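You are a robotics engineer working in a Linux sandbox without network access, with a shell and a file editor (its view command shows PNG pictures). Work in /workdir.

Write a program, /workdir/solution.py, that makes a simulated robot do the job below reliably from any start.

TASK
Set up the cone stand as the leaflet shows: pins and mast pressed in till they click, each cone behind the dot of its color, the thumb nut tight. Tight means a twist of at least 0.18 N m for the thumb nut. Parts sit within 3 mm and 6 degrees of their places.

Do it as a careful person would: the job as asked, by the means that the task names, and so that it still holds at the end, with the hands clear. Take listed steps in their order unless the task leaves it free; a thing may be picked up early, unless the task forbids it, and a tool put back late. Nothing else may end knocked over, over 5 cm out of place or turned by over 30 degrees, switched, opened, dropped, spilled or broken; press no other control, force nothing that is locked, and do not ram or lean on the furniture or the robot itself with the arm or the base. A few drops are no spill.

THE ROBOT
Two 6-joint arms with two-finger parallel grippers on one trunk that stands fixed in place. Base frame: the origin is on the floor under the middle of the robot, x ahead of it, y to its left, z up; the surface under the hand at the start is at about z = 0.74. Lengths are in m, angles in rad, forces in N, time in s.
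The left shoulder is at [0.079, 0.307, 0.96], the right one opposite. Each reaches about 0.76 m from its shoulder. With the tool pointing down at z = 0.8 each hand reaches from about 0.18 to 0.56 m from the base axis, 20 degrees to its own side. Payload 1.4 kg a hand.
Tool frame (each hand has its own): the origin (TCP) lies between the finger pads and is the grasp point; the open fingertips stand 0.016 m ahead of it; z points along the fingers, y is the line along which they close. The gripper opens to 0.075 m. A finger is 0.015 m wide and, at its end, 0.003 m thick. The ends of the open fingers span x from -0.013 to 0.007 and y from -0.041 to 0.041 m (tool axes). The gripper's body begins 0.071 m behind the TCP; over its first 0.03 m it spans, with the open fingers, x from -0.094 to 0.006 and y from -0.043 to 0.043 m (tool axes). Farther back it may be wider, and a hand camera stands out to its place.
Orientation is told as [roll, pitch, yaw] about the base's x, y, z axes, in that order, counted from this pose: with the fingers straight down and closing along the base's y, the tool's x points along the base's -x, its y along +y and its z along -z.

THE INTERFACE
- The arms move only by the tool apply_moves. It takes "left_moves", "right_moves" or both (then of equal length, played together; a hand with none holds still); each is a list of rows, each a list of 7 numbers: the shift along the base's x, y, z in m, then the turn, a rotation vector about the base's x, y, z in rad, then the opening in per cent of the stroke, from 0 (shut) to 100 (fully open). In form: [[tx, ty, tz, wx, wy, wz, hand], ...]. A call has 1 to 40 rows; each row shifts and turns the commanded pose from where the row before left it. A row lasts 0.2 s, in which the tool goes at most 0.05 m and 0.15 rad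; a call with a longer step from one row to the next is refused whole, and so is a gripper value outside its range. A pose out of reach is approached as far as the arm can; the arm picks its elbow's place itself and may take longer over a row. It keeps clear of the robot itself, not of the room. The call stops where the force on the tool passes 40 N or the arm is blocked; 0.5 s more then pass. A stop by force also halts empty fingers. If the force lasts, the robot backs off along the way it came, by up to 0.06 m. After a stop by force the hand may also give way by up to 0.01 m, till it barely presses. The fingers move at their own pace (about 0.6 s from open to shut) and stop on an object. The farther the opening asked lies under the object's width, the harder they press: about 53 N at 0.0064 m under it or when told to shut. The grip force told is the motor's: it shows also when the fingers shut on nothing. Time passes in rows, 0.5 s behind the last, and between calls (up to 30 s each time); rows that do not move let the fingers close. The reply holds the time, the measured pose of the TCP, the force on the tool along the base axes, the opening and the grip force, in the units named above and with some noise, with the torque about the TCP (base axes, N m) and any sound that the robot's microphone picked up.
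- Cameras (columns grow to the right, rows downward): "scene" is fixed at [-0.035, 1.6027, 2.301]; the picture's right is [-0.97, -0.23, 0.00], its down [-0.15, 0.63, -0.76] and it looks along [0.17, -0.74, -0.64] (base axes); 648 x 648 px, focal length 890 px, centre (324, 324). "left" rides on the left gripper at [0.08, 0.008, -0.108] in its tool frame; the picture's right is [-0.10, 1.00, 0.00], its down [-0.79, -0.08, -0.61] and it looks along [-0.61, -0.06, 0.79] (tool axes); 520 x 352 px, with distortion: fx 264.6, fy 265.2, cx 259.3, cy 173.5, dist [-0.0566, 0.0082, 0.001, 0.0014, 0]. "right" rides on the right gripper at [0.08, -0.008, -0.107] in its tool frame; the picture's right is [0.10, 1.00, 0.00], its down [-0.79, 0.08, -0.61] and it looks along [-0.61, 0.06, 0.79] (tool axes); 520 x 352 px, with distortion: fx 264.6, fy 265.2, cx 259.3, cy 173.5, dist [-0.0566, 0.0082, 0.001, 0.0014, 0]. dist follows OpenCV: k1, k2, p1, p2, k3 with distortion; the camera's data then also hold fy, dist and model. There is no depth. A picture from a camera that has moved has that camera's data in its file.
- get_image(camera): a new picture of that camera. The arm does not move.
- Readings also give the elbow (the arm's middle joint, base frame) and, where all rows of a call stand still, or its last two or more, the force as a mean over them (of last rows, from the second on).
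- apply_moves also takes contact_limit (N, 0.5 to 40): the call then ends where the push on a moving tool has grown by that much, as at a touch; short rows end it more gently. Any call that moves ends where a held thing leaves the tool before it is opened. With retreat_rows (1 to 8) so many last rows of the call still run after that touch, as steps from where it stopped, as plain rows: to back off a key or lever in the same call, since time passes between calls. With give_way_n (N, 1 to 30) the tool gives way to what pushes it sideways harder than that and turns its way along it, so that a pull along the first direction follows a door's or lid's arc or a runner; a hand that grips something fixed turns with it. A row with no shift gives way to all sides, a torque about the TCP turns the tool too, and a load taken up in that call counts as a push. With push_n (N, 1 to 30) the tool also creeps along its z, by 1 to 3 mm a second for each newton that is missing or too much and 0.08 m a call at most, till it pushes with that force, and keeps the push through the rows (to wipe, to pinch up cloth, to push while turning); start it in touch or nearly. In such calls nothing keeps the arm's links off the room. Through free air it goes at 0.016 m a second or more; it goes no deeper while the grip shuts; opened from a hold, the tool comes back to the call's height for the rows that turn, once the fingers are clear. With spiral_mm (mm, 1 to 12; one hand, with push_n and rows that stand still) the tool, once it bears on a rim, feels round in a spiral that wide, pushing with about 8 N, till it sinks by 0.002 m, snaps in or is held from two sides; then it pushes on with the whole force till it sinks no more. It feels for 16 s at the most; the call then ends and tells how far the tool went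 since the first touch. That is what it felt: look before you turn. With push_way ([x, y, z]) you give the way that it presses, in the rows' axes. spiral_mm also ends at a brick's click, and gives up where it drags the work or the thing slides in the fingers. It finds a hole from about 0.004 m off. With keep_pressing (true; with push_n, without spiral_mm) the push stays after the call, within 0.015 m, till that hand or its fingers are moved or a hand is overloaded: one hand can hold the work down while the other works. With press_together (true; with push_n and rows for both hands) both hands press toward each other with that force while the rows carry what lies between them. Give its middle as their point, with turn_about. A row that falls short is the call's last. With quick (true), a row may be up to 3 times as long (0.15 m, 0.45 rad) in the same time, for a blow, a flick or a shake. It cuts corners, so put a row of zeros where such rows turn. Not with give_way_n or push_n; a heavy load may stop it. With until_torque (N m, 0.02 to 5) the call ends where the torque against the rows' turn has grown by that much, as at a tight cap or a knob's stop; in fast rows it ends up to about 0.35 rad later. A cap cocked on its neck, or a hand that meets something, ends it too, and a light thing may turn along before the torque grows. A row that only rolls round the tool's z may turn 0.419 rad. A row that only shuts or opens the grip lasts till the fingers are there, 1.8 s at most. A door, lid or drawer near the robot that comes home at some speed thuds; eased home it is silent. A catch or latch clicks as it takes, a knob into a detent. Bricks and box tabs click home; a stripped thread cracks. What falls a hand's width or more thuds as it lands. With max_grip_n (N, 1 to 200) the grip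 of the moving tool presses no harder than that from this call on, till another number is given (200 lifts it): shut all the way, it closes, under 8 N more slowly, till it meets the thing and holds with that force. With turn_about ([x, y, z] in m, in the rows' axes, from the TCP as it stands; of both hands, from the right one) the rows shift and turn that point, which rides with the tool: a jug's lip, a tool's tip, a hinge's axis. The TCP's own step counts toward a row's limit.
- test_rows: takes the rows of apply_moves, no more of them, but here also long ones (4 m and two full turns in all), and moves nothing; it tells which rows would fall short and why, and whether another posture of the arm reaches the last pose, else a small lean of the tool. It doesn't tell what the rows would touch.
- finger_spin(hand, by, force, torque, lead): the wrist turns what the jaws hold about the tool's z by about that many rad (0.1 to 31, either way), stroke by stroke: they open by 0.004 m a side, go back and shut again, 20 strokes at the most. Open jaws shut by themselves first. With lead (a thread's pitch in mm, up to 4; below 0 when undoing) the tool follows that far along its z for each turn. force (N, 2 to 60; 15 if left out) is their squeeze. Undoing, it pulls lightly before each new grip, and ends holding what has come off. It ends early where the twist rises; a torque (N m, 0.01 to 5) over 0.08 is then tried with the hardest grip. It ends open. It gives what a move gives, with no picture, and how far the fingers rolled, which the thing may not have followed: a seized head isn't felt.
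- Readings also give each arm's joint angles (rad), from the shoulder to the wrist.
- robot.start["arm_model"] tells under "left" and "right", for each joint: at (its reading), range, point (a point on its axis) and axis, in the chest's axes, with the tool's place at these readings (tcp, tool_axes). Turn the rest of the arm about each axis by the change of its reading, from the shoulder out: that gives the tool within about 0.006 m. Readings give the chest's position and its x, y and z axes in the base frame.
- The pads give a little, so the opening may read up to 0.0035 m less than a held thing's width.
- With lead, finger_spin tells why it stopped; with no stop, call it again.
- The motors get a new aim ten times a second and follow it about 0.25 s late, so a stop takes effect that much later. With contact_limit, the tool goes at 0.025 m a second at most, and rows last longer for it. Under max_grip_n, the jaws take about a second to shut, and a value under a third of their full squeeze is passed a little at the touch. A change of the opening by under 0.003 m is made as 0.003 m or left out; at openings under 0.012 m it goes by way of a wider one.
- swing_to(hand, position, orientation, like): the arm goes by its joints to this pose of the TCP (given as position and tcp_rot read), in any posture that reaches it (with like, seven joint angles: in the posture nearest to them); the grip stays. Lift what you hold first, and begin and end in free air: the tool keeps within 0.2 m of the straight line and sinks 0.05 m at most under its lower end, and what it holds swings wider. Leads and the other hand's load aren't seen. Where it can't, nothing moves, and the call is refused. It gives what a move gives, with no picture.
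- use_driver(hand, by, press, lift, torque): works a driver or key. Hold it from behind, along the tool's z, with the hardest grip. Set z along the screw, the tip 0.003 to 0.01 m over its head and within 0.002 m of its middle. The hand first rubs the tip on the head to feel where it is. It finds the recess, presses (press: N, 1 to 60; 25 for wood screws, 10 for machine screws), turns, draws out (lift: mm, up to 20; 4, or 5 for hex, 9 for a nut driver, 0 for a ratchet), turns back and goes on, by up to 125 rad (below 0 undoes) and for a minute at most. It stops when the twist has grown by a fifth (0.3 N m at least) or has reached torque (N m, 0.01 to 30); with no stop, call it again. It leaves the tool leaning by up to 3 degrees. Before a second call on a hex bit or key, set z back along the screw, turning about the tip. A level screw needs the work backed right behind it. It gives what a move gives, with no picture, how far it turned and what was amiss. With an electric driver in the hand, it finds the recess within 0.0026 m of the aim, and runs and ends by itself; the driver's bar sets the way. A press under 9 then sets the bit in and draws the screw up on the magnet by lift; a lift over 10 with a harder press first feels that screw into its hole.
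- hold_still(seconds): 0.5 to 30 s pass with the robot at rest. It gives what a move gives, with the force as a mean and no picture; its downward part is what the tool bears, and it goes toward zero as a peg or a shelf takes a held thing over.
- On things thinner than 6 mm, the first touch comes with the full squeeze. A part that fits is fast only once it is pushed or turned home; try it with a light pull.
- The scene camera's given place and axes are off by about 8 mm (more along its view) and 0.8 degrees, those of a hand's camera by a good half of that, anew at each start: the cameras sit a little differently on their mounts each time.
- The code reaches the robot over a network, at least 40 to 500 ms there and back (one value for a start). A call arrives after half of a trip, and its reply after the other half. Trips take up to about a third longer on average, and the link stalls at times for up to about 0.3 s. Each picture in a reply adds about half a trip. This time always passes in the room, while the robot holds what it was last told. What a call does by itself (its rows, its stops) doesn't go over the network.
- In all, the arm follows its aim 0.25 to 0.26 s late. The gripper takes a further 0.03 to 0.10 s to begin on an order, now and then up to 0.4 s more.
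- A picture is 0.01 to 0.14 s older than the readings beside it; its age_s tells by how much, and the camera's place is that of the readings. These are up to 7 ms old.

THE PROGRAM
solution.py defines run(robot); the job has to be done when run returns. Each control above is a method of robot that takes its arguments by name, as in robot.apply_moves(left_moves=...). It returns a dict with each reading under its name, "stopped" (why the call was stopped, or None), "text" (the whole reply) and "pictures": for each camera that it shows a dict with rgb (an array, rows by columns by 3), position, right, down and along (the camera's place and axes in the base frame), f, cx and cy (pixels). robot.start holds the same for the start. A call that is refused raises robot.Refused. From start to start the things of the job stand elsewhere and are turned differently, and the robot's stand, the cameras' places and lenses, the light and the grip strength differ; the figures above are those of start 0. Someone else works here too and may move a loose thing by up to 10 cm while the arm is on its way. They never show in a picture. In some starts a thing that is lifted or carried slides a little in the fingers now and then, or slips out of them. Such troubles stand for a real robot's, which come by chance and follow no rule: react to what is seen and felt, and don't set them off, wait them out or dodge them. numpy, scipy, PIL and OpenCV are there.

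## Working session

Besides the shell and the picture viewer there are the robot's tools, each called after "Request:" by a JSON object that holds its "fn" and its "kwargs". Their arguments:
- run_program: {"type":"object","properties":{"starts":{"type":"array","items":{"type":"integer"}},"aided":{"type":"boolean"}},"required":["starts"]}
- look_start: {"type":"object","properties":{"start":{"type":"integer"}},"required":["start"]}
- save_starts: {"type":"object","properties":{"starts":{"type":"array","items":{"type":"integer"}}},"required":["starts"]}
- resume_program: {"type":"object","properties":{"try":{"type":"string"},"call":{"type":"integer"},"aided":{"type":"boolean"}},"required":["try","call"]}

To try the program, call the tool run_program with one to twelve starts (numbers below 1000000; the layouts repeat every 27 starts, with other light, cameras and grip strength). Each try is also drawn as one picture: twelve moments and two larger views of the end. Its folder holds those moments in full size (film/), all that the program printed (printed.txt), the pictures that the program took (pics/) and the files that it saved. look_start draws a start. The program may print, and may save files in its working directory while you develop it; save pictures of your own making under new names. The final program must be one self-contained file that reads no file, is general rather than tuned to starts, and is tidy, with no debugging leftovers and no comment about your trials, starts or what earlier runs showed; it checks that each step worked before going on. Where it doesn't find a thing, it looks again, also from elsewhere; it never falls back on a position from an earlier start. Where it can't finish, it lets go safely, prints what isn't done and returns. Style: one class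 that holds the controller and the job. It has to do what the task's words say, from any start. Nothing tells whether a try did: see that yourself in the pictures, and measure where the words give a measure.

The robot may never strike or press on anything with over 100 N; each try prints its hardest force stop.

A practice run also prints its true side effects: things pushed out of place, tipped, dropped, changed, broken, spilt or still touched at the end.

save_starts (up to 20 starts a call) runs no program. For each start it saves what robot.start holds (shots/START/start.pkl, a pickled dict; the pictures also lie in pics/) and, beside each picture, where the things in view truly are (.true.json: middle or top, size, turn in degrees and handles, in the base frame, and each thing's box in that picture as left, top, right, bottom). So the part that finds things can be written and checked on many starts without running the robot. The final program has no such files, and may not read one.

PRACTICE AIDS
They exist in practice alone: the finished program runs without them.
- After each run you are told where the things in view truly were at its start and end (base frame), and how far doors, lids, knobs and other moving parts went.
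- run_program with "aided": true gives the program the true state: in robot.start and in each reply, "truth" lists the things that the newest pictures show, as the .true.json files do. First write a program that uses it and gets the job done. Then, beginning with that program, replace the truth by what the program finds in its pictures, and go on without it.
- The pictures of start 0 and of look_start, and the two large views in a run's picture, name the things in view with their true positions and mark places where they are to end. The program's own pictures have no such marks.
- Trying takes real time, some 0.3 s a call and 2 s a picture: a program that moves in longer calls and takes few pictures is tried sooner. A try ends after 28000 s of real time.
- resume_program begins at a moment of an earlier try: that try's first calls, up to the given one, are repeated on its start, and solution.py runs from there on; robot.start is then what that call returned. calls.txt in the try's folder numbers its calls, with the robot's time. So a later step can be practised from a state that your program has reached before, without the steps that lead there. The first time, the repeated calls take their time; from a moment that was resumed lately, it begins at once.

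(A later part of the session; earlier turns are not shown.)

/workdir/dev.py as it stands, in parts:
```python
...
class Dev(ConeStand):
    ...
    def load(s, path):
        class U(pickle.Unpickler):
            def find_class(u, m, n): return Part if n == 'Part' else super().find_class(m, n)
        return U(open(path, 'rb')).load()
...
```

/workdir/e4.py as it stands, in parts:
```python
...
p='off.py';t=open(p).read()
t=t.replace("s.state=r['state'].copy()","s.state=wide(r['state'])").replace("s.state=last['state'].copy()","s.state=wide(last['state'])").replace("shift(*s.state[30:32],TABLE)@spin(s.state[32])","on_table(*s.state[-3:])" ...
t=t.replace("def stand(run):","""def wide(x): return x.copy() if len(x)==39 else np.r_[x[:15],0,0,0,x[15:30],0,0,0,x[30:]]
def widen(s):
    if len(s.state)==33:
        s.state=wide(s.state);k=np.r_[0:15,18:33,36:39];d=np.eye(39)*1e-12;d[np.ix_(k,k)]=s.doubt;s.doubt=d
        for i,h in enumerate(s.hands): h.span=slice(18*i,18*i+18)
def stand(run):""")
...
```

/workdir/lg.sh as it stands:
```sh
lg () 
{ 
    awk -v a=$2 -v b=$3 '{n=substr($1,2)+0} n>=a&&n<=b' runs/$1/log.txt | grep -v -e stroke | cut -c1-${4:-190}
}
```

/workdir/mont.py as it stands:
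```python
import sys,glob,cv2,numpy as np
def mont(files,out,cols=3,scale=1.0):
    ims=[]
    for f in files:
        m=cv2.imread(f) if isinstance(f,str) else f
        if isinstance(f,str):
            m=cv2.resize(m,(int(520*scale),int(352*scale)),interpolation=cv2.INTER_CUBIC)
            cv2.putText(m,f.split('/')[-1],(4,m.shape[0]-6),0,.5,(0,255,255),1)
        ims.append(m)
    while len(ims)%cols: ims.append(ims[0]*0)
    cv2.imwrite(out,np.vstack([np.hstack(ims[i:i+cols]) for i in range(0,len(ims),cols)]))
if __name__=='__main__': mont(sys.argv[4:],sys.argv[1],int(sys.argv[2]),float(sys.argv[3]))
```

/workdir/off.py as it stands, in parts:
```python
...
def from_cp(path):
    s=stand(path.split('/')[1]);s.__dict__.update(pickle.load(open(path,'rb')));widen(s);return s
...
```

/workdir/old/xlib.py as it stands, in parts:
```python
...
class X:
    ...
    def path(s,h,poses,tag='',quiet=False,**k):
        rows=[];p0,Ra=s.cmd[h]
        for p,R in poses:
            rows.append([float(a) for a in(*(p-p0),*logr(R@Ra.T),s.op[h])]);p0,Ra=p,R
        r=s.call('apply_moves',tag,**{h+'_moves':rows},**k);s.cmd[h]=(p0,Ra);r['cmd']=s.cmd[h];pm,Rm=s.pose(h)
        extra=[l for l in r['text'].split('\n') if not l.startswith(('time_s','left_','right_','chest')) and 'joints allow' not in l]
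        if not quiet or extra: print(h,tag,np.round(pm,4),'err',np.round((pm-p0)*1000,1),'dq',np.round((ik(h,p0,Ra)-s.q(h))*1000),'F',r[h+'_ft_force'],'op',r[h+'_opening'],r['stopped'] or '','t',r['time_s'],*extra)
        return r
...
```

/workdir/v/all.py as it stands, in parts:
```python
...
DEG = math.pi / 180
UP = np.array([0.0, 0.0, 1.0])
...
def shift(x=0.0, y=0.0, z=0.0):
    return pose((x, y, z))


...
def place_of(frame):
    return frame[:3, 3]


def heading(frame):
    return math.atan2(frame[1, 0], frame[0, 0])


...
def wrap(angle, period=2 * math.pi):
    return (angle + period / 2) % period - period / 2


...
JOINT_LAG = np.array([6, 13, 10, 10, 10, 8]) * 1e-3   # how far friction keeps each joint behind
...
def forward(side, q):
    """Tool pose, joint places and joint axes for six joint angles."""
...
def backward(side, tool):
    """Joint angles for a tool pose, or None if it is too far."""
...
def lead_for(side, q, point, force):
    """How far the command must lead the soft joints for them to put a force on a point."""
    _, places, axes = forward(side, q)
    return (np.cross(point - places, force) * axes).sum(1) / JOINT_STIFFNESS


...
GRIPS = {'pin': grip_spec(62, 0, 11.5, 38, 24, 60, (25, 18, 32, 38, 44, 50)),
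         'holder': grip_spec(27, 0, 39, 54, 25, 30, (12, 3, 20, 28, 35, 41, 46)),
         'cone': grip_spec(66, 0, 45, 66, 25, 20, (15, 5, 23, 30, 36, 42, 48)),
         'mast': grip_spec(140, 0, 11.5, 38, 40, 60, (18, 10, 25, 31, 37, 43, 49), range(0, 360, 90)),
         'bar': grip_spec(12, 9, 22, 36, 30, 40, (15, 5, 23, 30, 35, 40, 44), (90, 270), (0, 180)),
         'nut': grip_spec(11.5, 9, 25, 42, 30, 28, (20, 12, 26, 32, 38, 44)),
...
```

```bash
cd /workdir && cat > t28.py <<'E'
from off import *
for run in sorted(glob.glob('runs/027_*')):
    L=pickle.load(open(run+'/log.pkl','rb'));out=[];last=None;by=None
    for r in L['shots']:
        T={t['name']:t for t in r['truth'] or ()}
        if 'cone stand base' in T: by=T['cone stand base']['yaw']
        if r['tag'] in('survey','socket','holder') or 'survey' in r['tag']: continue
        P={p['kind']:p for p in r['parts']}
        o=''
        for k,n in (('mast','square mast'),('bar','thread guide bar')):
            if n in T and by is not None and T[n]['centre'][2]>.85 and abs(T[n]['centre'][1]-P['base']['frame'][1,3])<.03:
                o+=f"{k[0]}{wrap(T[n]['yaw']-by,90):.0f}"+('h' if P[k]['hand'] else '')
                if P[k]['hand']: o+=f"({wrap((heading(P[k]['frame'])-heading(P['base']['frame']))/DEG,90):.0f})"
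        if o and o!=last: out.append(f"{r['n']}:{o}")
        last=o or last
    print(run[5:],*out[:40])
E
python3 t28.py; . lg.sh;  lg 027_start7 96 200 150 | grep -v -e wide -e "fit sight" -e "^\S* \S* measure" | sed 's/ F \[.*//' 
```

```text
027_start0 100:m-3h(12) 102:m-4h(12) 108:m-4h(1) 115:m-4h(-0) 122:m-3h(0) 130:m-2 166:m-2b0h(5) 172:m-2b0h(0) 178:m-2b-1h(0) 185:m-2b0h(-0) 195:m-2b-1h(0) 201:m-2b-1 234:m-2b-2 299:m-2b-6
027_start1 101:m-1h(9) 109:m-1h(-0) 117:m-1h(0) 130:m-2h(1) 165:m1h(-9) 173:m1h(0) 175:m0h(0) 187:m0 204:m0b0h(-3) 210:m0b0h(0) 216:m0b-1h(1) 221:m0b0h(-0) 230:m0b0h(0) 236:m0b0
027_start10
027_start12 155:m21h(-13) 163:m27h(-3) 171:m28h(-0) 173:m27h(-0) 179:m27h(0) 187:m26h(0) 193:m26h(-0) 195:m25h(-0) 200:m25h(-1) 208:m25h(-0) 214:m24h(1) 220:m23h(0) 228:m26h(-3) 230:m25h(-3) 236:m22h(3) 243:m21h(2) 245:m20h(2) 250:m15h(7) 256:m8h(7) 262:m3h(6) 268:m1h(4) 270:m0h(4) 274:m-4h(2) 282:m-4h(-2) 291:m-5h(-2) 297:m-20h(-2) 305:m-15h(-3) 313:m-8h(-4) 320:m-2h(-3) 326:m0h(1) 334:m0
027_start14
027_start16 80:m-3h(11) 87:m-3h(0) 102:m-2 124:m3h(5) 130:m2 152:m3 169:m3b1h(-0) 177:m3b0h(1) 185:m3b0h(-0) 200:m3b1h(0) 208:m3b1h(1) 216:m3b1h(0) 221:m3b2h(0) 227:m3b2h(1) 237:m3b2h(2) 243:m3b-2h(2) 254:m3b-1h(-2) 262:m3b3h(-1) 268:m3b-3h(3) 279:m3b-3h(-3) 287:m3b0h(-3) 295:m3b3h(0) 300:m3b-2h(3) 306:m3b-2h(-2) 320:m3b0h(-2) 325:m3b0h(-0) 335:m3b1h(-0) 346:m3 351:m3b0h(1) 358:m3b0h(-0) 363:m3b0h(0) 384:m3b0h(-0) 396:m3b1h(0) 404:m3b0h(1) 411:m3b1h(0) 417:m3b2h(1) 426:m3b2h(2) 434:m3b-1h(2) 439:m3b3h(-1) 447:m3b-3h(3)
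027_start2 80:m1h(-3) 88:m1h(0) 107:m0h(1) 113:m0h(-0) 122:m0 139:m0b0h(3) 147:m0b0h(-0) 164:m0b0 301:m0b3
027_start20 156:m1h(0)
027_start7 98:m-2h(6) 106:m-3h(0) 121:m-2h(-0) 129:m-2h(1) 135:m-2h(-0) 142:m-2h(0) 148:m-1h(0) 153:m0h(0) 161:m0h(2) 168:m0h(1) 173:m-2h(1) 181:m1h(-1) 187:m2h(3) 194:m1 211:m1b-1h(-7) 218:m1b0h(-0) 226:m1b0h(0) 236:m1b-1h(0) 244:m1b-1h(-0) 252:m1b0h(-0) 260:m1b1h(0) 267:m1b1h(2) 277:m1b1h(1) 285:m1b-2h(1) 290:m1b2h(-2) 296:m1b2
027_start8 97:m-1h(8) 105:m-1h(-0) 113:m0h(-0) 119:m-1h(0) 129:m-1 145:m-1b-1h(26) 155:m-1 179:m-1b-1h(6) 187:m-1b0h(-0) 193:m-1b0h(0) 207:m-1b0h(-0) 213:m-1b0h(0) 223:m-1b-1h(0) 228:m-1b-1h(-0) 236:m-1b1h(-0) 242:m-1b1h(2) 260:m-1b-2h(1) 268:m-1b3h(-2) 274:m-1b-3h(3) 282:m-1b-3h(-3) 299:m-1b0h(-3) 305:m-1b0 310:m-1b1
[96 t173]   lookouts [array([-282.5,  -65.7,  135.2]), array([  15.7, -289.6,  135.2])]
[101 t183]     at [ 0.9  7.1 55.3] ERR [-0.2 -1.  -2.8] tilt 0.9/1
[109 t199]     at [-1.7 -1.8 28.7] ERR [-0.9 -1.1  0.7] tilt 0.2/0
[116 t215]     at [ 0.1 -0.4 23.6] ERR [ 0.2 -1.3 -1.4] tilt 0.1/0
[117 t218]   press 0 w0.0 aim 15.6 at [ 1.4 -1.7 22.6] rot [ 0.3 -0.5  0.3]
[118 t220]   press 2 w0.8 aim 14.6 at [ 0.8 -2.7 20.2] rot [ 0.3 -0.5  0.2]
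[119 t222]   press 3 w1.6 aim 12.2 at [ 2.  -1.3 20.2] rot [ 0.1 -0.8  0.3]
[120 t224]   press 4 w2.4 aim 12.2 at [-0.2 -3.3 19.8] rot [ 0.2 -0.4  0.1]
[124 t230]     at [ 1.6 -0.9 23.5] ERR [-0.5  0.5 -0.5] tilt 0.2/0
[132 t246]     at [-0.8 -0.6 23.5] ERR [-0.4 -0.4 -1.5] tilt 0.6/1
[133 t249]   press 0 w0.0 aim 15.5 at [ 0.7 -2.2 23.1] rot [ 0.4 -0.7  0.1]
[134 t251]   press 2 w0.8 aim 15.1 at [ 1.8 -0.9 21.7] rot [ 0.3 -0.1  0.1]
[138 t258]     at [ 0.9 -0.6 22.7] ERR [-0.2  0.5 -1.3] tilt 0.1/0
[145 t272]     at [-0.2 -0.5 27.5] ERR [-0.5  0.4 -1.5] tilt 0.2/0
[146 t276]   press 0 w0.0 aim 19.5 at [ 2.1 -2.4 20.8] rot [ 0.3 -0.6 -0. ]
[147 t277]   press 0 w0.0 aim 12.8 at [ 0.9 -5.3 20.8] rot [ 0.4 -1.   0. ]
[151 t284]     at [ 2.4 -3.2 22.4] ERR [-0.2  0.7 -1.6] tilt 0.6/1
[156 t294]     at [-1.2 -1.  24.3] ERR [-0.3 -0.3 -3.7] tilt 0.2/0
[164 t310]     at [ 1.3 -1.1 29.4] ERR [-1.  -0.4 -3.6] tilt 0.5/0
[165 t312]   press 0 w0.0 aim 21.4 at [ 1.2 -1.1 23.2] rot [0.3 0.1 0.1]
[166 t313]   press 0 w0.0 aim 15.2 at [ 1.2  0.8 18.3] rot [-0.1  0.1  0. ]
[167 t315]   press 2 w0.8 aim 2.0 at [ -0.3 -10.5  18.4] rot [ 0.1 -1.9 -0.5]
[171 t322]     at [ 2.6 -0.1 15.8] ERR [-0.9  0.3 -8.3] tilt 1.6/2
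[172 t326]   press 0 w0.0 aim 2.0 at [ 6.  -4.2 16.4] rot [ 1.4 -1.1  0.2]
[176 t333]     at [ 4.1 -4.2 16.7] ERR [ 0.1  0.7 -7.3] tilt 1.3/1
[184 t349]     at [-0.4  0.8 23.6] ERR [-0.4 -0.2 -7.4] tilt 0.0/0
[185 t352]   press 0 w0.0 aim 15.6 at [ 0.4  0.8 16.2] rot [-0.  -0.1 -0.1]
[186 t353]   press 0 w0.0 aim 2.0 at [-1.7  0.3  1.4] rot [-0.3  0.   0.1]
[190 t360]     at [-0.6  0.8  2.9] ERR [-0.1 -0.1 -6.1] tilt 0.3/0
[190 t360]   softness 8.3
[191 t363]    >> heard: snap
[191 t363]   press 14 w0.0 aim 0.0 at [ 0.   3.9 -6.4] rot [-0.2  0.8  0.5]
[195 t366] confirm mast [0.84, 0.9] [ 0.1  0.7 -1.1  0.   0.3  2.4]
[195 t366]   placed True ERR [-0.   0.8  0. ] tilt 0.0/0
[195 t366] checkpoint 02_bar call 195 cpu 38
[195 t366] GRASP bar  right az 270 lean 23 follow 1 roll -9 ease 0.25 [ 308.6 -441.   746.5] yaw -7.4 tilt 2.3
```

```bash
cd /workdir && . lg.sh;  lg 027_start8 130 305 150 | grep -v -e wide -e "fit sight" -e "^\S* \S* measure" | sed 's/ F \[.*//; s/ t[0-9]*\]/]/' | head -75; grep stroke runs/027_start8/log.txt | sed -n 12,24p | cut -c1-200
```

```text
[130] confirm mast [0.58, 0.97] [-0.4  0.1 -0.   0.1  0.1 -1.4]
[130]   placed True ERR [0.8 0.5 0. ] tilt 0.0/0
[130] checkpoint 02_bar call 130 cpu 21
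[130] GRASP bar  right az 270 lean 23 follow 1 roll 0 ease 0.28 [ 325.1 -308.8  743.9] yaw 19.6 tilt 2.4
[139]   shut 21.8
[141] DELIVER bar mast [455.9  17.7 923. ] yaw -6.3 tilt 0.0
[143]   lookouts [array([-21.1, 267.5, 119.8]), array([-310.9,  148.2,  106.1])]
[148]     at [-0.3 -6.1 35.4] ERR [0.7 0.6 0.4] tilt 1.6/1
[148] recover
[155] DELIVER bar None [268.  -4. 740.] yaw 0.0 tilt 0.0
[157]   lookouts []
[158]     at [ 3.5 -0.2 36.4] ERR [ 0.7  0.8 -0.6] tilt 0.4/2
[160]     at [-0.5  0.6  2. ] ERR [0.7 0.5 0. ] tilt 0.4/1
[161]   press 0 w0.0 aim -3.0 at [-1.1  1.6 -0.9] rot [-0.2 -0.1  0.4]
[164]   fit confirm bar 0.96 d [1.3 2.8 1.2] z 741.2 tilt 1.1
[164]   placed False ERR [1.2 1.8 1.2] tilt 1.1/0
[164] checkpoint 03_bar call 164 cpu 27
[164] GRASP bar  right az 90 lean 35 follow 1 roll 0 ease 0.70 [269.3  -1.2 741.2] yaw 0.0 tilt 1.1
[173]   shut 21.7
[175] DELIVER bar mast [455.7  17.6 923. ] yaw -6.3 tilt 0.0
[177]   lookouts [array([-21. , 267.6, 119.8]), array([-288.7,   27.9,   80.8])]
[182]     at [-0.2 -2.1 63.6] ERR [ 1.3  0.4 -1.4] tilt 0.5/1
[190]     at [-1.2  0.4 30.8] ERR [ 0.5  1.1 -0.2] tilt 0.9/0
[196]     at [-0.5  0.4 28.9] ERR [ 1.3  0.9 -1.1] tilt 0.4/1
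[197]   press 0 w0.0 aim 20.9 at [ 1.4  1.8 23.9] rot [ 0.4 -0.3  0.1]
[198]   press 2 w0.8 aim 15.9 at [ 1.  -1.1 18. ] rot [ 0.1 -0.1 -0.4]
[199]   press 0 w0.0 aim -3.0 at [ 2.7  4.6 16.8] rot [ 2.1 -1.1  0.1]
[203]     at [ 4.   2.1 19.6] ERR [ 0.8  0.9 -0.4] tilt 2.5/2
[210]     at [-1.5  1.3 29. ] ERR [ 0.3  1.  -0. ] tilt 0.3/1
[216]     at [ 0.1 -0.5 32.4] ERR [ 0.8 -0.  -0.6] tilt 0.5/1
[217]   press 0 w0.0 aim 24.4 at [-0.7  0.6 27. ] rot [ 0.  -0.1  0.1]
[218]   press 0 w0.0 aim 19.0 at [ 0.2 -0.6 20.3] rot [-0.   0.  -0.1]
[219]   press 0 w0.0 aim -3.0 at [ 1.   3.  17.6] rot [ 1.9 -1.1  0.1]
[220]   press 2 w0.8 aim -3.0 at [ 0.4  2.5 15.5] rot [ 1.7 -0.9  0. ]
[221]   press 3 w1.6 aim -3.0 at [ 0.8  3.  15.9] rot [ 1.7 -1.3  0.1]
[222]   press 4 w2.4 aim -3.0 at [ 2.   1.6 15.5] rot [ 1.5 -0.4 -0.4]
[226]     at [ 2.6  1.2 18.6] ERR [ 1.4  0.2 -1.4] tilt 1.8/2
[227]   press 0 w0.0 aim -3.0 at [ 2.5  2.3 20.2] rot [ 2.5 -0.9 -0.3]
[231]     at [-0.  -0.3  3.7] ERR [ 0.7  0.1 -0.3] tilt 0.7/1
[239]     at [-2.1  1.3 27.9] ERR [ 0.8  1.  -0.1] tilt 0.2/1
[245]     at [ 0.3 -0.6 30.3] ERR [ 1.   0.8 -0.7] tilt 0.2/1
[246]   press 0 w0.0 aim 22.3 at [ 0.1 -0.3 19.2] rot [-0.   0.4 -0.1]
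[247]   press 0 w0.0 aim -3.0 at [-0.2  1.7  5.8] rot [ 0.5 -0.5  0. ]
[248]   press 0 w0.0 aim -3.0 at [0.6 0.3 4.1] rot [ 0.4 -0.3 -0.1]
[249]   press 2 w0.8 aim -3.0 at [0.3 0.1 3.7] rot [0.5 0.2 0. ]
[250]   press 3 w1.6 aim -3.0 at [-0.2  0.9  3.7] rot [0.5 0.2 0.2]
[251]   press 4 w2.4 aim -3.0 at [-0.9  1.7  2.9] rot [-0.   0.3 -0. ]
[255]     at [1.2 0.7 6.5] ERR [ 1.1  1.  -0.5] tilt 0.6/1
[256]   press 0 w0.0 aim -3.0 at [1.3 0.7 8.7] rot [ 1.2 -0.4  0.3]
[257]   press 2 w0.8 aim -3.0 at [0.7 1.5 7. ] rot [ 1.2 -0.2 -0.1]
[258]   press 3 w1.6 aim -3.0 at [0.4 2.  6.7] rot [ 0.9 -0.5  0. ]
[259]   press 4 w2.4 aim -3.0 at [0.6 1.2 6.2] rot [ 0.3 -0.4 -0.2]
[263]     at [1.  0.5 6.2] ERR [ 0.7  0.9 -0.8] tilt 0.9/0
[264]   press 0 w0.0 aim -3.0 at [ 2.3 -1.4  7.5] rot [ 0.5 -0.6 -0.8]
[265]   press 2 w0.8 aim -3.0 at [0.3 0.8 6.2] rot [ 0.7 -0.5 -0.3]
[266]   press 3 w1.6 aim -3.0 at [ 1.1 -0.   6.3] rot [ 0.3 -0.8 -0.4]
[267]   press 4 w2.4 aim -3.0 at [0.9 0.5 5.6] rot [ 0.4  0.  -0.2]
[271]     at [0.8 0.6 5.6] ERR [ 0.6  1.  -1.4] tilt 0.4/1
[277]     at [-2.4  0.7 28.2] ERR [ 0.5  0.5 -0.8] tilt 0.4/1
[285]     at [-0.3 -1.4 30. ] ERR [ 0.3  1.2 -0. ] tilt 0.2/1
[286]   press 0 w0.0 aim 22.0 at [ 0.3 -1.6 22.3] rot [-0.1 -0.1 -0.2]
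[287]   press 0 w0.0 aim -2.7 at [-0.4  1.7  5.5] rot [ 1.  -0.4  0.6]
[288]   press 0 w0.0 aim -3.0 at [0.4 0.1 3.9] rot [ 0.9 -0.2  0.2]
[289]   press 2 w0.8 aim -3.0 at [-0.5  1.1  3.2] rot [0.8 0.2 0.1]
[290]   press 3 w1.6 aim -3.0 at [-0.6  1.9  3.7] rot [ 1.1 -0.4  0.6]
[291]   press 4 w2.4 aim -3.0 at [-0.9  1.4  3.1] rot [1.1 0.8 0.2]
[295]     at [0.9 0.4 6.4] ERR [ 0.8  0.6 -0.6] tilt 1.9/2
[296]   press 0 w0.0 aim -3.0 at [0.1 2.  1.8] rot [0.3 0.1 0. ]
[297]   press 2 w0.8 aim -3.0 at [0.9 1.1 0.8] rot [ 0.5 -0.1  0.3]
[298]   press 3 w1.6 aim -3.0 at [0.9 1.3 0.4] rot [ 0.1  0.3 -0.1]
[302]     at [ 0.7  0.4 -0.6] ERR [ 0.5  0.8 -0.6] tilt 0.2/1
[303]    >> right hand out of reach, approached as far as the arm can: row 1 (row 1: the arm can't take that pose from this posture; short by 0.0
[184 t357]     stroke [ 0.6 -0.5 -0.3 -0.4  0.2 -0. ] sag [ 0.4 -9.3 -3.5 -1.6 -3.7 -1.5] lag [ 4.7 18.  15.2 14.8  6.9  4.2]
[185 t359]     stroke [ 0.2 -1.1  1.2 -0.3 -0.1 -0.2] sag [ 0.3 -8.8 -1.2 -5.  -6.8 -2. ] lag [ 4.8 17.9 15.7 15.5  7.5  4.3]
[186 t361]     stroke [-0.3 -0.1 -0.6  0.   0.2  0.1] sag [ 0.7 -9.3 -1.4 -5.4 -5.5 -1.4] lag [ 4.7 18.  15.6 15.5  7.3  4.2]
[191 t371]     stroke [ 0.3  1.3  0.5  0.  -0.  -0.1] sag [ -0.1 -11.2   2.3  -6.1  -6.1  -3.3] lag [ 4.9 18.4 16.  15.7  7.4  4.5]
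[192 t373]     stroke [-0.4 -0.4 -1.4  0.3 -0.1  0.1] sag [ 0.5 -7.  -8.   1.8 -4.2 -2.2] lag [ 4.7 17.5 13.9 14.1  7.   4.3]
[204 t397]     stroke [-0.9 -1.  -3.5 -0.4  0.5 -0.2] sag [ 0.7 -9.4 -9.6  0.8 -4.6 -3.4] lag [ 4.7 18.  13.6 14.3  7.1  4.6]
[205 t399]     stroke [ 0.8  0.3  3.   0.3 -0.4 -0.1] sag [ 0.8 -6.9 -8.7  1.7 -5.1 -3.6] lag [ 4.7 17.5 13.8 14.1  7.2  4.6]
[206 t401]     stroke [ 0.2 -0.8 -0.2 -0.1 -0.2 -0. ] sag [  1.   -5.4 -11.3   3.1  -6.5  -2.9] lag [ 4.6 17.2 13.3 13.8  7.5  4.5]
[211 t411]     stroke [-0.1  1.1 -1.  -0.2 -0.   0.1] sag [-0.3 -8.2 -8.1  2.  -7.7 -2.6] lag [ 4.9 17.8 13.9 14.1  7.7  4.4]
[212 t413]     stroke [ 0.2 -0.1  1.3  0.4  0.1  0.1] sag [ 1.3 -7.1 -8.5  2.3 -3.4 -1.3] lag [ 4.6 17.5 13.8 14.   6.8  4.2]
[232 t455]     stroke [-0.8  0.8 -1.8 -0.2  0.2 -0.3] sag [ -0.   -7.8 -10.5   4.7  -4.9  -5.2] lag [ 4.8 17.7 13.4 13.5  7.1  4.9]
[233 t457]     stroke [-0.9 -0.2  0.9 -0.1  0.2  0. ] sag [-0.4 -8.6 -7.   0.1 -4.9 -5.5] lag [ 4.9 17.9 14.1 14.4  7.1  5. ]
[234 t459]     stroke [ 2.4  1.7 -0.8  0.  -0.1  0.1] sag [ -0.3 -15.4   2.5  -2.5  -4.9  -3.9] lag [ 4.9 19.2 16.  15.   7.2  4.7]
```

```bash
cd /workdir && cat > t29.py <<'E'
from off import *
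import re,collections
out=collections.defaultdict(list)
for run in sorted(glob.glob('runs/02[347]_*')):
    if not os.path.exists(run+'/log.pkl'): continue
    L=pickle.load(open(run+'/log.pkl','rb'));C={k:(name,d) for k,name,d in L['calls']}
    for l in open(run+'/log.txt'):
        if 'GRASP' in l: w=l.split();kind=w[3];name='left' if 'left' in w else 'right';side=1 if name=='right' else -1
        if '  shut' in l and kind!='socket':
            n=int(l[1:].split()[0])
            if n+1 not in C or C[n+1][0]!='apply_moves': continue
            q0,q1=[np.delete(C[k][1][name+'_joint angles'],2) for k in (n,n+1)]
            a,b=forward(side,q0)[0],forward(side,q1)[0];lift=GRIPS[kind].lift
            if not .3*lift<b[2,3]-a[2,3]<1.3*lift or C[n+1][1][name+'_opening']>C[n][1][name+'_opening']+.003: continue
            goal=backward(side,shift(z=lift)@a)
            if goal is None: continue
            ld=lead_for(side,q1,place_of(b),UP);wt=1/JOINT_LAG**2*(0,1,1,1,1,1)
            out[kind].append((goal-q1)@(wt*ld)/(ld@(wt*ld)))
for k,v in out.items(): print(k,len(v),'median %.2f'%np.median(v),np.round(np.percentile(v,[10,25,75,90]),2).tolist())
E
python3 t29.py; . lg.sh; lg 027_start7 297 330 150 | grep -v wide; lg 027_start10 76 79 250;  lg 027_start1 128 150 150 | grep -v wide
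```

```text
pin 40 median 0.30 [-0.1, 0.02, 0.5, 0.83]
holder 33 median 0.21 [-0.58, 0.02, 0.78, 1.21]
cone 20 median 0.42 [0.03, 0.08, 0.57, 1.09]
mast 13 median 0.66 [0.36, 0.57, 1.01, 2.55]
bar 12 median 0.31 [0.04, 0.13, 0.79, 1.01]
nut 4 median 0.75 [0.02, 0.39, 0.92, 0.98]
[297 t557] confirm bar [0.91, 0.75] [ 0.2  0.6 -1.7  0.3  0.4  2.7]
[297 t557]   placed True ERR [-0.   0.8  0. ] tilt 0.0/0
[297 t557] checkpoint 03_nut call 297 cpu 68
[297 t557] GRASP nut  left az 345 lean 44 follow 1 roll 0 ease 0.51 [498.5 124.8 743.7] yaw -89.9 tilt 1.3
[301 t567]   fit sight nut 0.98 d [-1.4 -5.  -1. ] z 742.7 tilt 0.4
[303 t569]   fit sight nut 0.98 d [ 0.1 -2.7  2.6] z 745.2 tilt 1.9
[305 t571]   fit sight nut None
[305 t571] TROUBLE RuntimeError('the nut is not where it was') ['fit_next:2089', 'take:1776', 'hold:1772', 'grasp:2235', 'grasp:1759', 'sight:1792']
[305 t571] recover
[318 t597]   fit find_lost nut 0.86 d [ 3.1 -0.3 -0.3] z 743.7 tilt 4.9
[318 t597] GRASP nut  left az 0 lean 44 follow 1 roll 0 ease 0.57 [503.1 127.7 743.7] yaw -89.8 tilt 4.9
[322 t608]   fit sight nut 0.91 d [-4.6 -9.2 -0.1] z 743.6 tilt 0.5
[324 t610]   fit sight nut 0.96 d [0.5 2.  1.1] z 744.7 tilt 2.9
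[326 t612]   fit sight nut None
[326 t612] TROUBLE RuntimeError('the nut is not where it was') ['fit_next:2089', 'take:1776', 'hold:1772', 'grasp:2235', 'grasp:1759', 'sight:1792']
[326 t612] recover
[76 t149] measure mast [0.99] marks 0/0 grip [-3.6  1.6  0.4  0.7  0.6  0.3]
[76 t149] DELIVER mast base [454.9   6.7 761. ] yaw 1.7 tilt 0.0
[78 t154]   lookouts [array([-344.2,   13. ,  160.6]), array([  46.9, -341.2,  160.6])]
[78 t154] TROUBLE RuntimeError('no clear path for the right arm') ['fit_next:2094', 'deliver:2242', 'deliver:1806', 'insert:1841', 'measure:2244', 'measure:1520', 'travel:1170', 'route:1167']
[78 t154] recover
[133 t250] measure mast [0.87, 0.83, 0.89] marks 420/429 grip [-1.4 -1.  -3.5 -0.   0.4 -0.1]
[133 t250]     at [-1.1  1.2 24.2] ERR [ 0.7  0.7 -2.8] tilt 0.2/0
[134 t252] recover
[141 t271] DELIVER mast None [292. -28. 740.] yaw 0.0 tilt 0.0
[143 t282]   lookouts []
[144 t282] measure mast [0.83] marks 176/199 grip [-2.9  2.6 -0.6 -0.   0.7  1.2]
[144 t282]     at [ 0.4  5.3 31.7] ERR [ 0.7  0.8 -1.3] tilt 0.8/0
[146 t284] measure mast [0.85] marks 178/196 grip [-0.2 -2.7  0.4 -0.1  0.2  0.2]
[146 t284]     at [-2.2  2.2  2.2] ERR [-0.3  0.5 -0.8] tilt 0.6/1
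[147 t286]   press 0 w0.0 aim -3.0 at [-1.4  1.4 -1.3] rot [-0.3  0.3  0.3] F [0.3 0.1 3.3]
[150 t289]   fit confirm mast 0.77 d [ 0.7 -8.2 -0. ] z 740.0 tilt 0.3
[150 t289]   placed False ERR [ 0.5 -7.2 -0. ] tilt 0.3/0
[150 t289] checkpoint 02_mast call 150 cpu 21
[150 t289] GRASP mast  right az 90 lean 18 follow 1 roll 0 ease 0.95 [292.7 -36.2 740. ] yaw 1.1 tilt 0.3
```

```bash
cd /workdir && for d in runs/*; do n=$(ls $d/pics 2>/dev/null | wc -l); [ $n -gt 0 ] && echo -n "$d:$n "; done; echo; du -sh runs; ls -la runs/027_start0 runs/024_start0 | head -50; grep -h "^\S* \S*     at .*ERR" runs/027_start{0,2,8,16}/log.txt | head -0; for k in 0 1 2 7 8 16; do awk '/GRASP mast/{f=1} /GRASP bar/{f=0} f&&/ERR/' runs/027_start$k/log.txt | sed 's/.*ERR//; s/tilt.*//' | tr -d '\n'; echo; done
```

```text
runs/025_start6:1 
746M	runs
runs/024_start0:
total 4728
drwxr-xr-x  2 agent agent    4096 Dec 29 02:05 .
drwxr-xr-x 64 agent agent    4096 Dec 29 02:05 ..
-rw-r--r--  1 agent agent   14518 Jan  1  1970 calls.txt
-rw-r--r--  1 agent agent  167829 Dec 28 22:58 cp_01_pin.pkl
-rw-r--r--  1 agent agent  168242 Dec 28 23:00 cp_02_pin.pkl
-rw-r--r--  1 agent agent  168560 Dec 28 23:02 cp_03_pin.pkl
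-rw-r--r--  1 agent agent  168878 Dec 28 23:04 cp_04_pin.pkl
-rw-r--r--  1 agent agent  169251 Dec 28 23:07 cp_05_holder.pkl
-rw-r--r--  1 agent agent  169729 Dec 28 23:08 cp_06_holder.pkl
-rw-r--r--  1 agent agent  170207 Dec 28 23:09 cp_07_holder.pkl
-rw-r--r--  1 agent agent  170708 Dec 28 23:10 cp_08_holder.pkl
-rw-r--r--  1 agent agent  171252 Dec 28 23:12 cp_09_cone.pkl
-rw-r--r--  1 agent agent  171754 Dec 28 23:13 cp_10_cone.pkl
-rw-r--r--  1 agent agent  172255 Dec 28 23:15 cp_11_cone.pkl
-rw-r--r--  1 agent agent  172733 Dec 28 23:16 cp_12_cone.pkl
-rw-r--r--  1 agent agent 1102770 Jan  1  1970 film.png
-rw-r--r--  1 agent agent 1483595 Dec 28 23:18 log.pkl
-rw-r--r--  1 agent agent   40118 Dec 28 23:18 log.txt
-rw-r--r--  1 agent agent     188 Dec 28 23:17 printed.txt
-rw-r--r--  1 agent agent  107386 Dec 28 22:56 solution.py

runs/027_start0:
total 88700
drwxr-xr-x  2 agent agent     4096 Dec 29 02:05 .
drwxr-xr-x 64 agent agent     4096 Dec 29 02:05 ..
-rw-r--r--  1 agent agent     6859 Jan  1  1970 calls.txt
-rw-r--r--  1 agent agent 14822073 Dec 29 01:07 cp_01_mast.pkl
-rw-r--r--  1 agent agent 14822869 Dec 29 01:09 cp_02_mast.pkl
-rw-r--r--  1 agent agent 14822392 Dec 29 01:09 cp_03_bar.pkl
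-rw-r--r--  1 agent agent 14823199 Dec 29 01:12 cp_04_nut.pkl
-rw-r--r--  1 agent agent 14824006 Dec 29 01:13 cp_05_nut.pkl
-rw-r--r--  1 agent agent 14823530 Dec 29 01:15 cp_06_end.pkl
-rw-r--r--  1 agent agent  1087497 Jan  1  1970 film.png
-rw-r--r--  1 agent agent   634304 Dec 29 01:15 log.pkl
-rw-r--r--  1 agent agent    14320 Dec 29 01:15 log.txt
-rw-r--r--  1 agent agent       26 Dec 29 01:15 printed.txt
-rw-r--r--  1 agent agent   117965 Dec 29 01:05 solution.py
 [ 0.9  0.8 -0.5]  [-0.   0.7 -0.3]  [0.5 0.4 0.6]  [ 0.2  0.1 -0.1]  [-0.   1.   0.6]  [-0.  1.  0.] 
 [0.1 0.8 0.5]  [ 0.2  1.2 -0.2]  [ 0.9  0.5 -0.1]  [ 0.4  0.7 -0.4]  [ 0.7  0.7 -2.8]  [ 0.7  0.8 -1.3]  [-0.3  0.5 -0.8]  [ 0.5 -7.2 -0. ]  [-0.   0.5  1.3]  [0.2 0.5 0.6]  [-0.3  1.2  2. ]  [0.9 1.  0. ] 
 [-0.9 -0.9  0.9]  [ 0.2 -0.6  0.9]  [ 0.4 -0.8  0.9]  [-0.5 -0.5  1.4]  [-0.4 -0.3  1.5]  [-0.3 -1.2  1.6]  [-0.2 -0.5  0. ] 
 [-0.2 -1.  -2.8]  [-0.9 -1.1  0.7]  [ 0.2 -1.3 -1.4]  [-0.5  0.5 -0.5]  [-0.4 -0.4 -1.5]  [-0.2  0.5 -1.3]  [-0.5  0.4 -1.5]  [-0.2  0.7 -1.6]  [-0.3 -0.3 -3.7]  [-1.  -0.4 -3.6]  [-0.9  0.3 -8.3]  [ 0.1  0.7 -7.3]  [-0.4 -0.2 -7.4]  [-0.1 -0.1 -6.1]  [-0.   0.8  0. ] 
 [0.3 1.  1. ]  [1.2 0.9 1.1]  [0.6 0.3 1.7]  [0.7 1.  2.2]  [0.8 0.5 0. ] 
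 [ 0.1 -0.3  1.1]  [-0.6 -0.3  0.8]  [-0.4 -0.3  2.6]  [0.  0.  1.6]  [-0.9 -0.2  0.7]  [0.  0.  0.7]  [0. 0. 0.] 
```

```bash
cd /workdir && ls -la --time-style=full-iso runs/027_*/log.txt | cut -c30-; rm runs/027_*/cp_0[2-9]*; cat > t30.py <<'E'
from off import *
for run in sorted(glob.glob('runs/01[3456]_*')):
    try: L=pickle.load(open(run+'/log.pkl','rb'))
    except Exception as e: print(run,e);continue
    o=[]
    for r in L['shots']:
        T={t['name']:t for t in r.get('truth') or ()}
        x=[(n[-4:],T[n]['yaw'],T[n]['centre'][2]) for n in('cone stand base','square mast','thread guide bar','thumb nut') if n in T]
        if not o or x!=o[-1][1]: o.append((r['n'],x))
    print(run);[print('  ',*x) for x in o[-4:]]
for run in sorted(glob.glob('runs/027_*')):
    L=pickle.load(open(run+'/log.pkl','rb'));s=from_cp(glob.glob(run+'/cp_01*')[0])
    n=next(int(l[1:].split()[0]) for l in open(run+'/log.txt') if 'measure mast' in l)
    sh=[r for r in L['shots'] if r['n']<=n][-4:]
    print(run[5:],[round(wrap(heading([p for p in r['parts'] if p['kind']=='mast'][0]['frame'])/DEG,90),1) for r in sh],'hand',round(wrap(math.atan2(sh[-1]['tool'][1,1],sh[-1]['tool'][0,1])/DEG,90),1),'true',[wrap(t['yaw'],90) for r in sh[-2:] for t in r['truth'] if 'mast' in t['name']],'open',sh[-1]['opening'])
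E
python3 t30.py
```

```text
0 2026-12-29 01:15:35.883594811 +0000 runs/027_start0/log.txt
9 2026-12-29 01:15:20.203595515 +0000 runs/027_start1/log.txt
7 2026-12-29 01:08:50.199613030 +0000 runs/027_start10/log.txt
1 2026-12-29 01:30:43.507554051 +0000 runs/027_start12/log.txt
5 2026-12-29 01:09:55.539610095 +0000 runs/027_start14/log.txt
3 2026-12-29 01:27:43.463562136 +0000 runs/027_start16/log.txt
8 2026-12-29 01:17:56.907588478 +0000 runs/027_start2/log.txt
5 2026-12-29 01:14:03.455598962 +0000 runs/027_start20/log.txt
6 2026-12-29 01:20:20.655582022 +0000 runs/027_start7/log.txt
4 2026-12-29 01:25:32.915567999 +0000 runs/027_start8/log.txt
runs/013_start4
   168 [('base', -88.0, 0.762), ('mast', -88.0, 0.856), (' bar', -88.0, 0.959), (' nut', -90.0, 0.755)]
   177 [('base', -88.0, 0.762), ('mast', -88.0, 0.856), (' bar', -87.0, 0.931), (' nut', -90.0, 0.755)]
   191 [('base', -88.0, 0.762), ('mast', -88.0, 0.856), (' bar', -87.0, 0.931), (' nut', -90.0, 0.802)]
   193 [('base', -88.0, 0.762), ('mast', -88.0, 0.856), (' bar', -87.0, 0.931), (' nut', -156.0, 1.029)]
runs/014_start4
   250 [('base', -88.0, 0.762), ('mast', -88.0, 0.856), (' bar', -87.0, 0.931), (' nut', -95.0, 0.95)]
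   254 [('base', -88.0, 0.762), ('mast', -88.0, 0.856), (' bar', -87.0, 0.931), (' nut', -96.0, 0.95)]
   258 [('base', -88.0, 0.762), ('mast', -88.0, 0.856), (' bar', -87.0, 0.931), (' nut', 144.0, 0.95)]
   266 [('base', -88.0, 0.762), ('mast', -88.0, 0.856), (' bar', -87.0, 0.931), (' nut', 21.0, 0.95)]
runs/015_start4
   321 [('base', -88.0, 0.762), ('mast', -88.0, 0.856), (' bar', -87.0, 0.931), (' nut', -84.0, 0.947)]
   329 [('base', -88.0, 0.762), ('mast', -88.0, 0.856), (' bar', -88.0, 0.931), (' nut', -86.0, 0.947)]
   337 [('base', -88.0, 0.762), ('mast', -88.0, 0.856), (' bar', -88.0, 0.931), (' nut', -87.0, 0.947)]
   353 [('base', -88.0, 0.762), ('mast', -88.0, 0.856), (' bar', -88.0, 0.931), (' nut', -88.0, 0.947)]
runs/016_start4
   334 [('base', -88.0, 0.762), ('mast', -88.0, 0.856), (' bar', -88.0, 0.931), (' nut', -95.0, 0.947)]
   342 [('base', -88.0, 0.762), ('mast', -88.0, 0.856), (' bar', -88.0, 0.931), (' nut', -98.0, 0.947)]
   350 [('base', -88.0, 0.762), ('mast', -88.0, 0.856), (' bar', -88.0, 0.931), (' nut', -99.0, 0.947)]
   358 [('base', -88.0, 0.762), ('mast', -88.0, 0.856), (' bar', -88.0, 0.931), (' nut', -105.0, 0.947)]
027_start0 [3.8, 6.8, 12.9, 12.0] hand 11.8 true [4.0, 10.0] open 0.0112
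027_start1 [-1.9, 4.7, 10.0, 13.3] hand 12.7 true [-2.0, 11.0] open 0.0112
027_start10 [1.0, 0.7, 5.4, 10.6] hand 10.5 true [1.0, 7.0] open 0.011
027_start12 [0.3, 5.9, 9.8, 10.2] hand 10.0 true [1.0, 9.0] open 0.0112
027_start14 [-0.5, 5.5, 12.0, 21.7] hand 21.1 true [0.0, 16.0] open 0.0105
027_start16 [-0.1, 1.4, 7.4, 10.6] hand 10.7 true [0.0, 8.0] open 0.0112
027_start2 [-0.6, 1.3, 3.2, 3.6] hand 3.7 true [0.0, 5.0] open 0.0112
027_start20 [0.1, 4.5, 12.7, 16.0] hand 15.3 true [0.0, 14.0] open 0.0112
027_start7 [0.2, 4.9, 8.1, 6.9] hand 6.6 true [0.0, 3.0] open 0.0111
027_start8 [-0.1, 1.0, 1.2, 1.8] hand 1.9 true [0.0, 0.0] open 0.011
```

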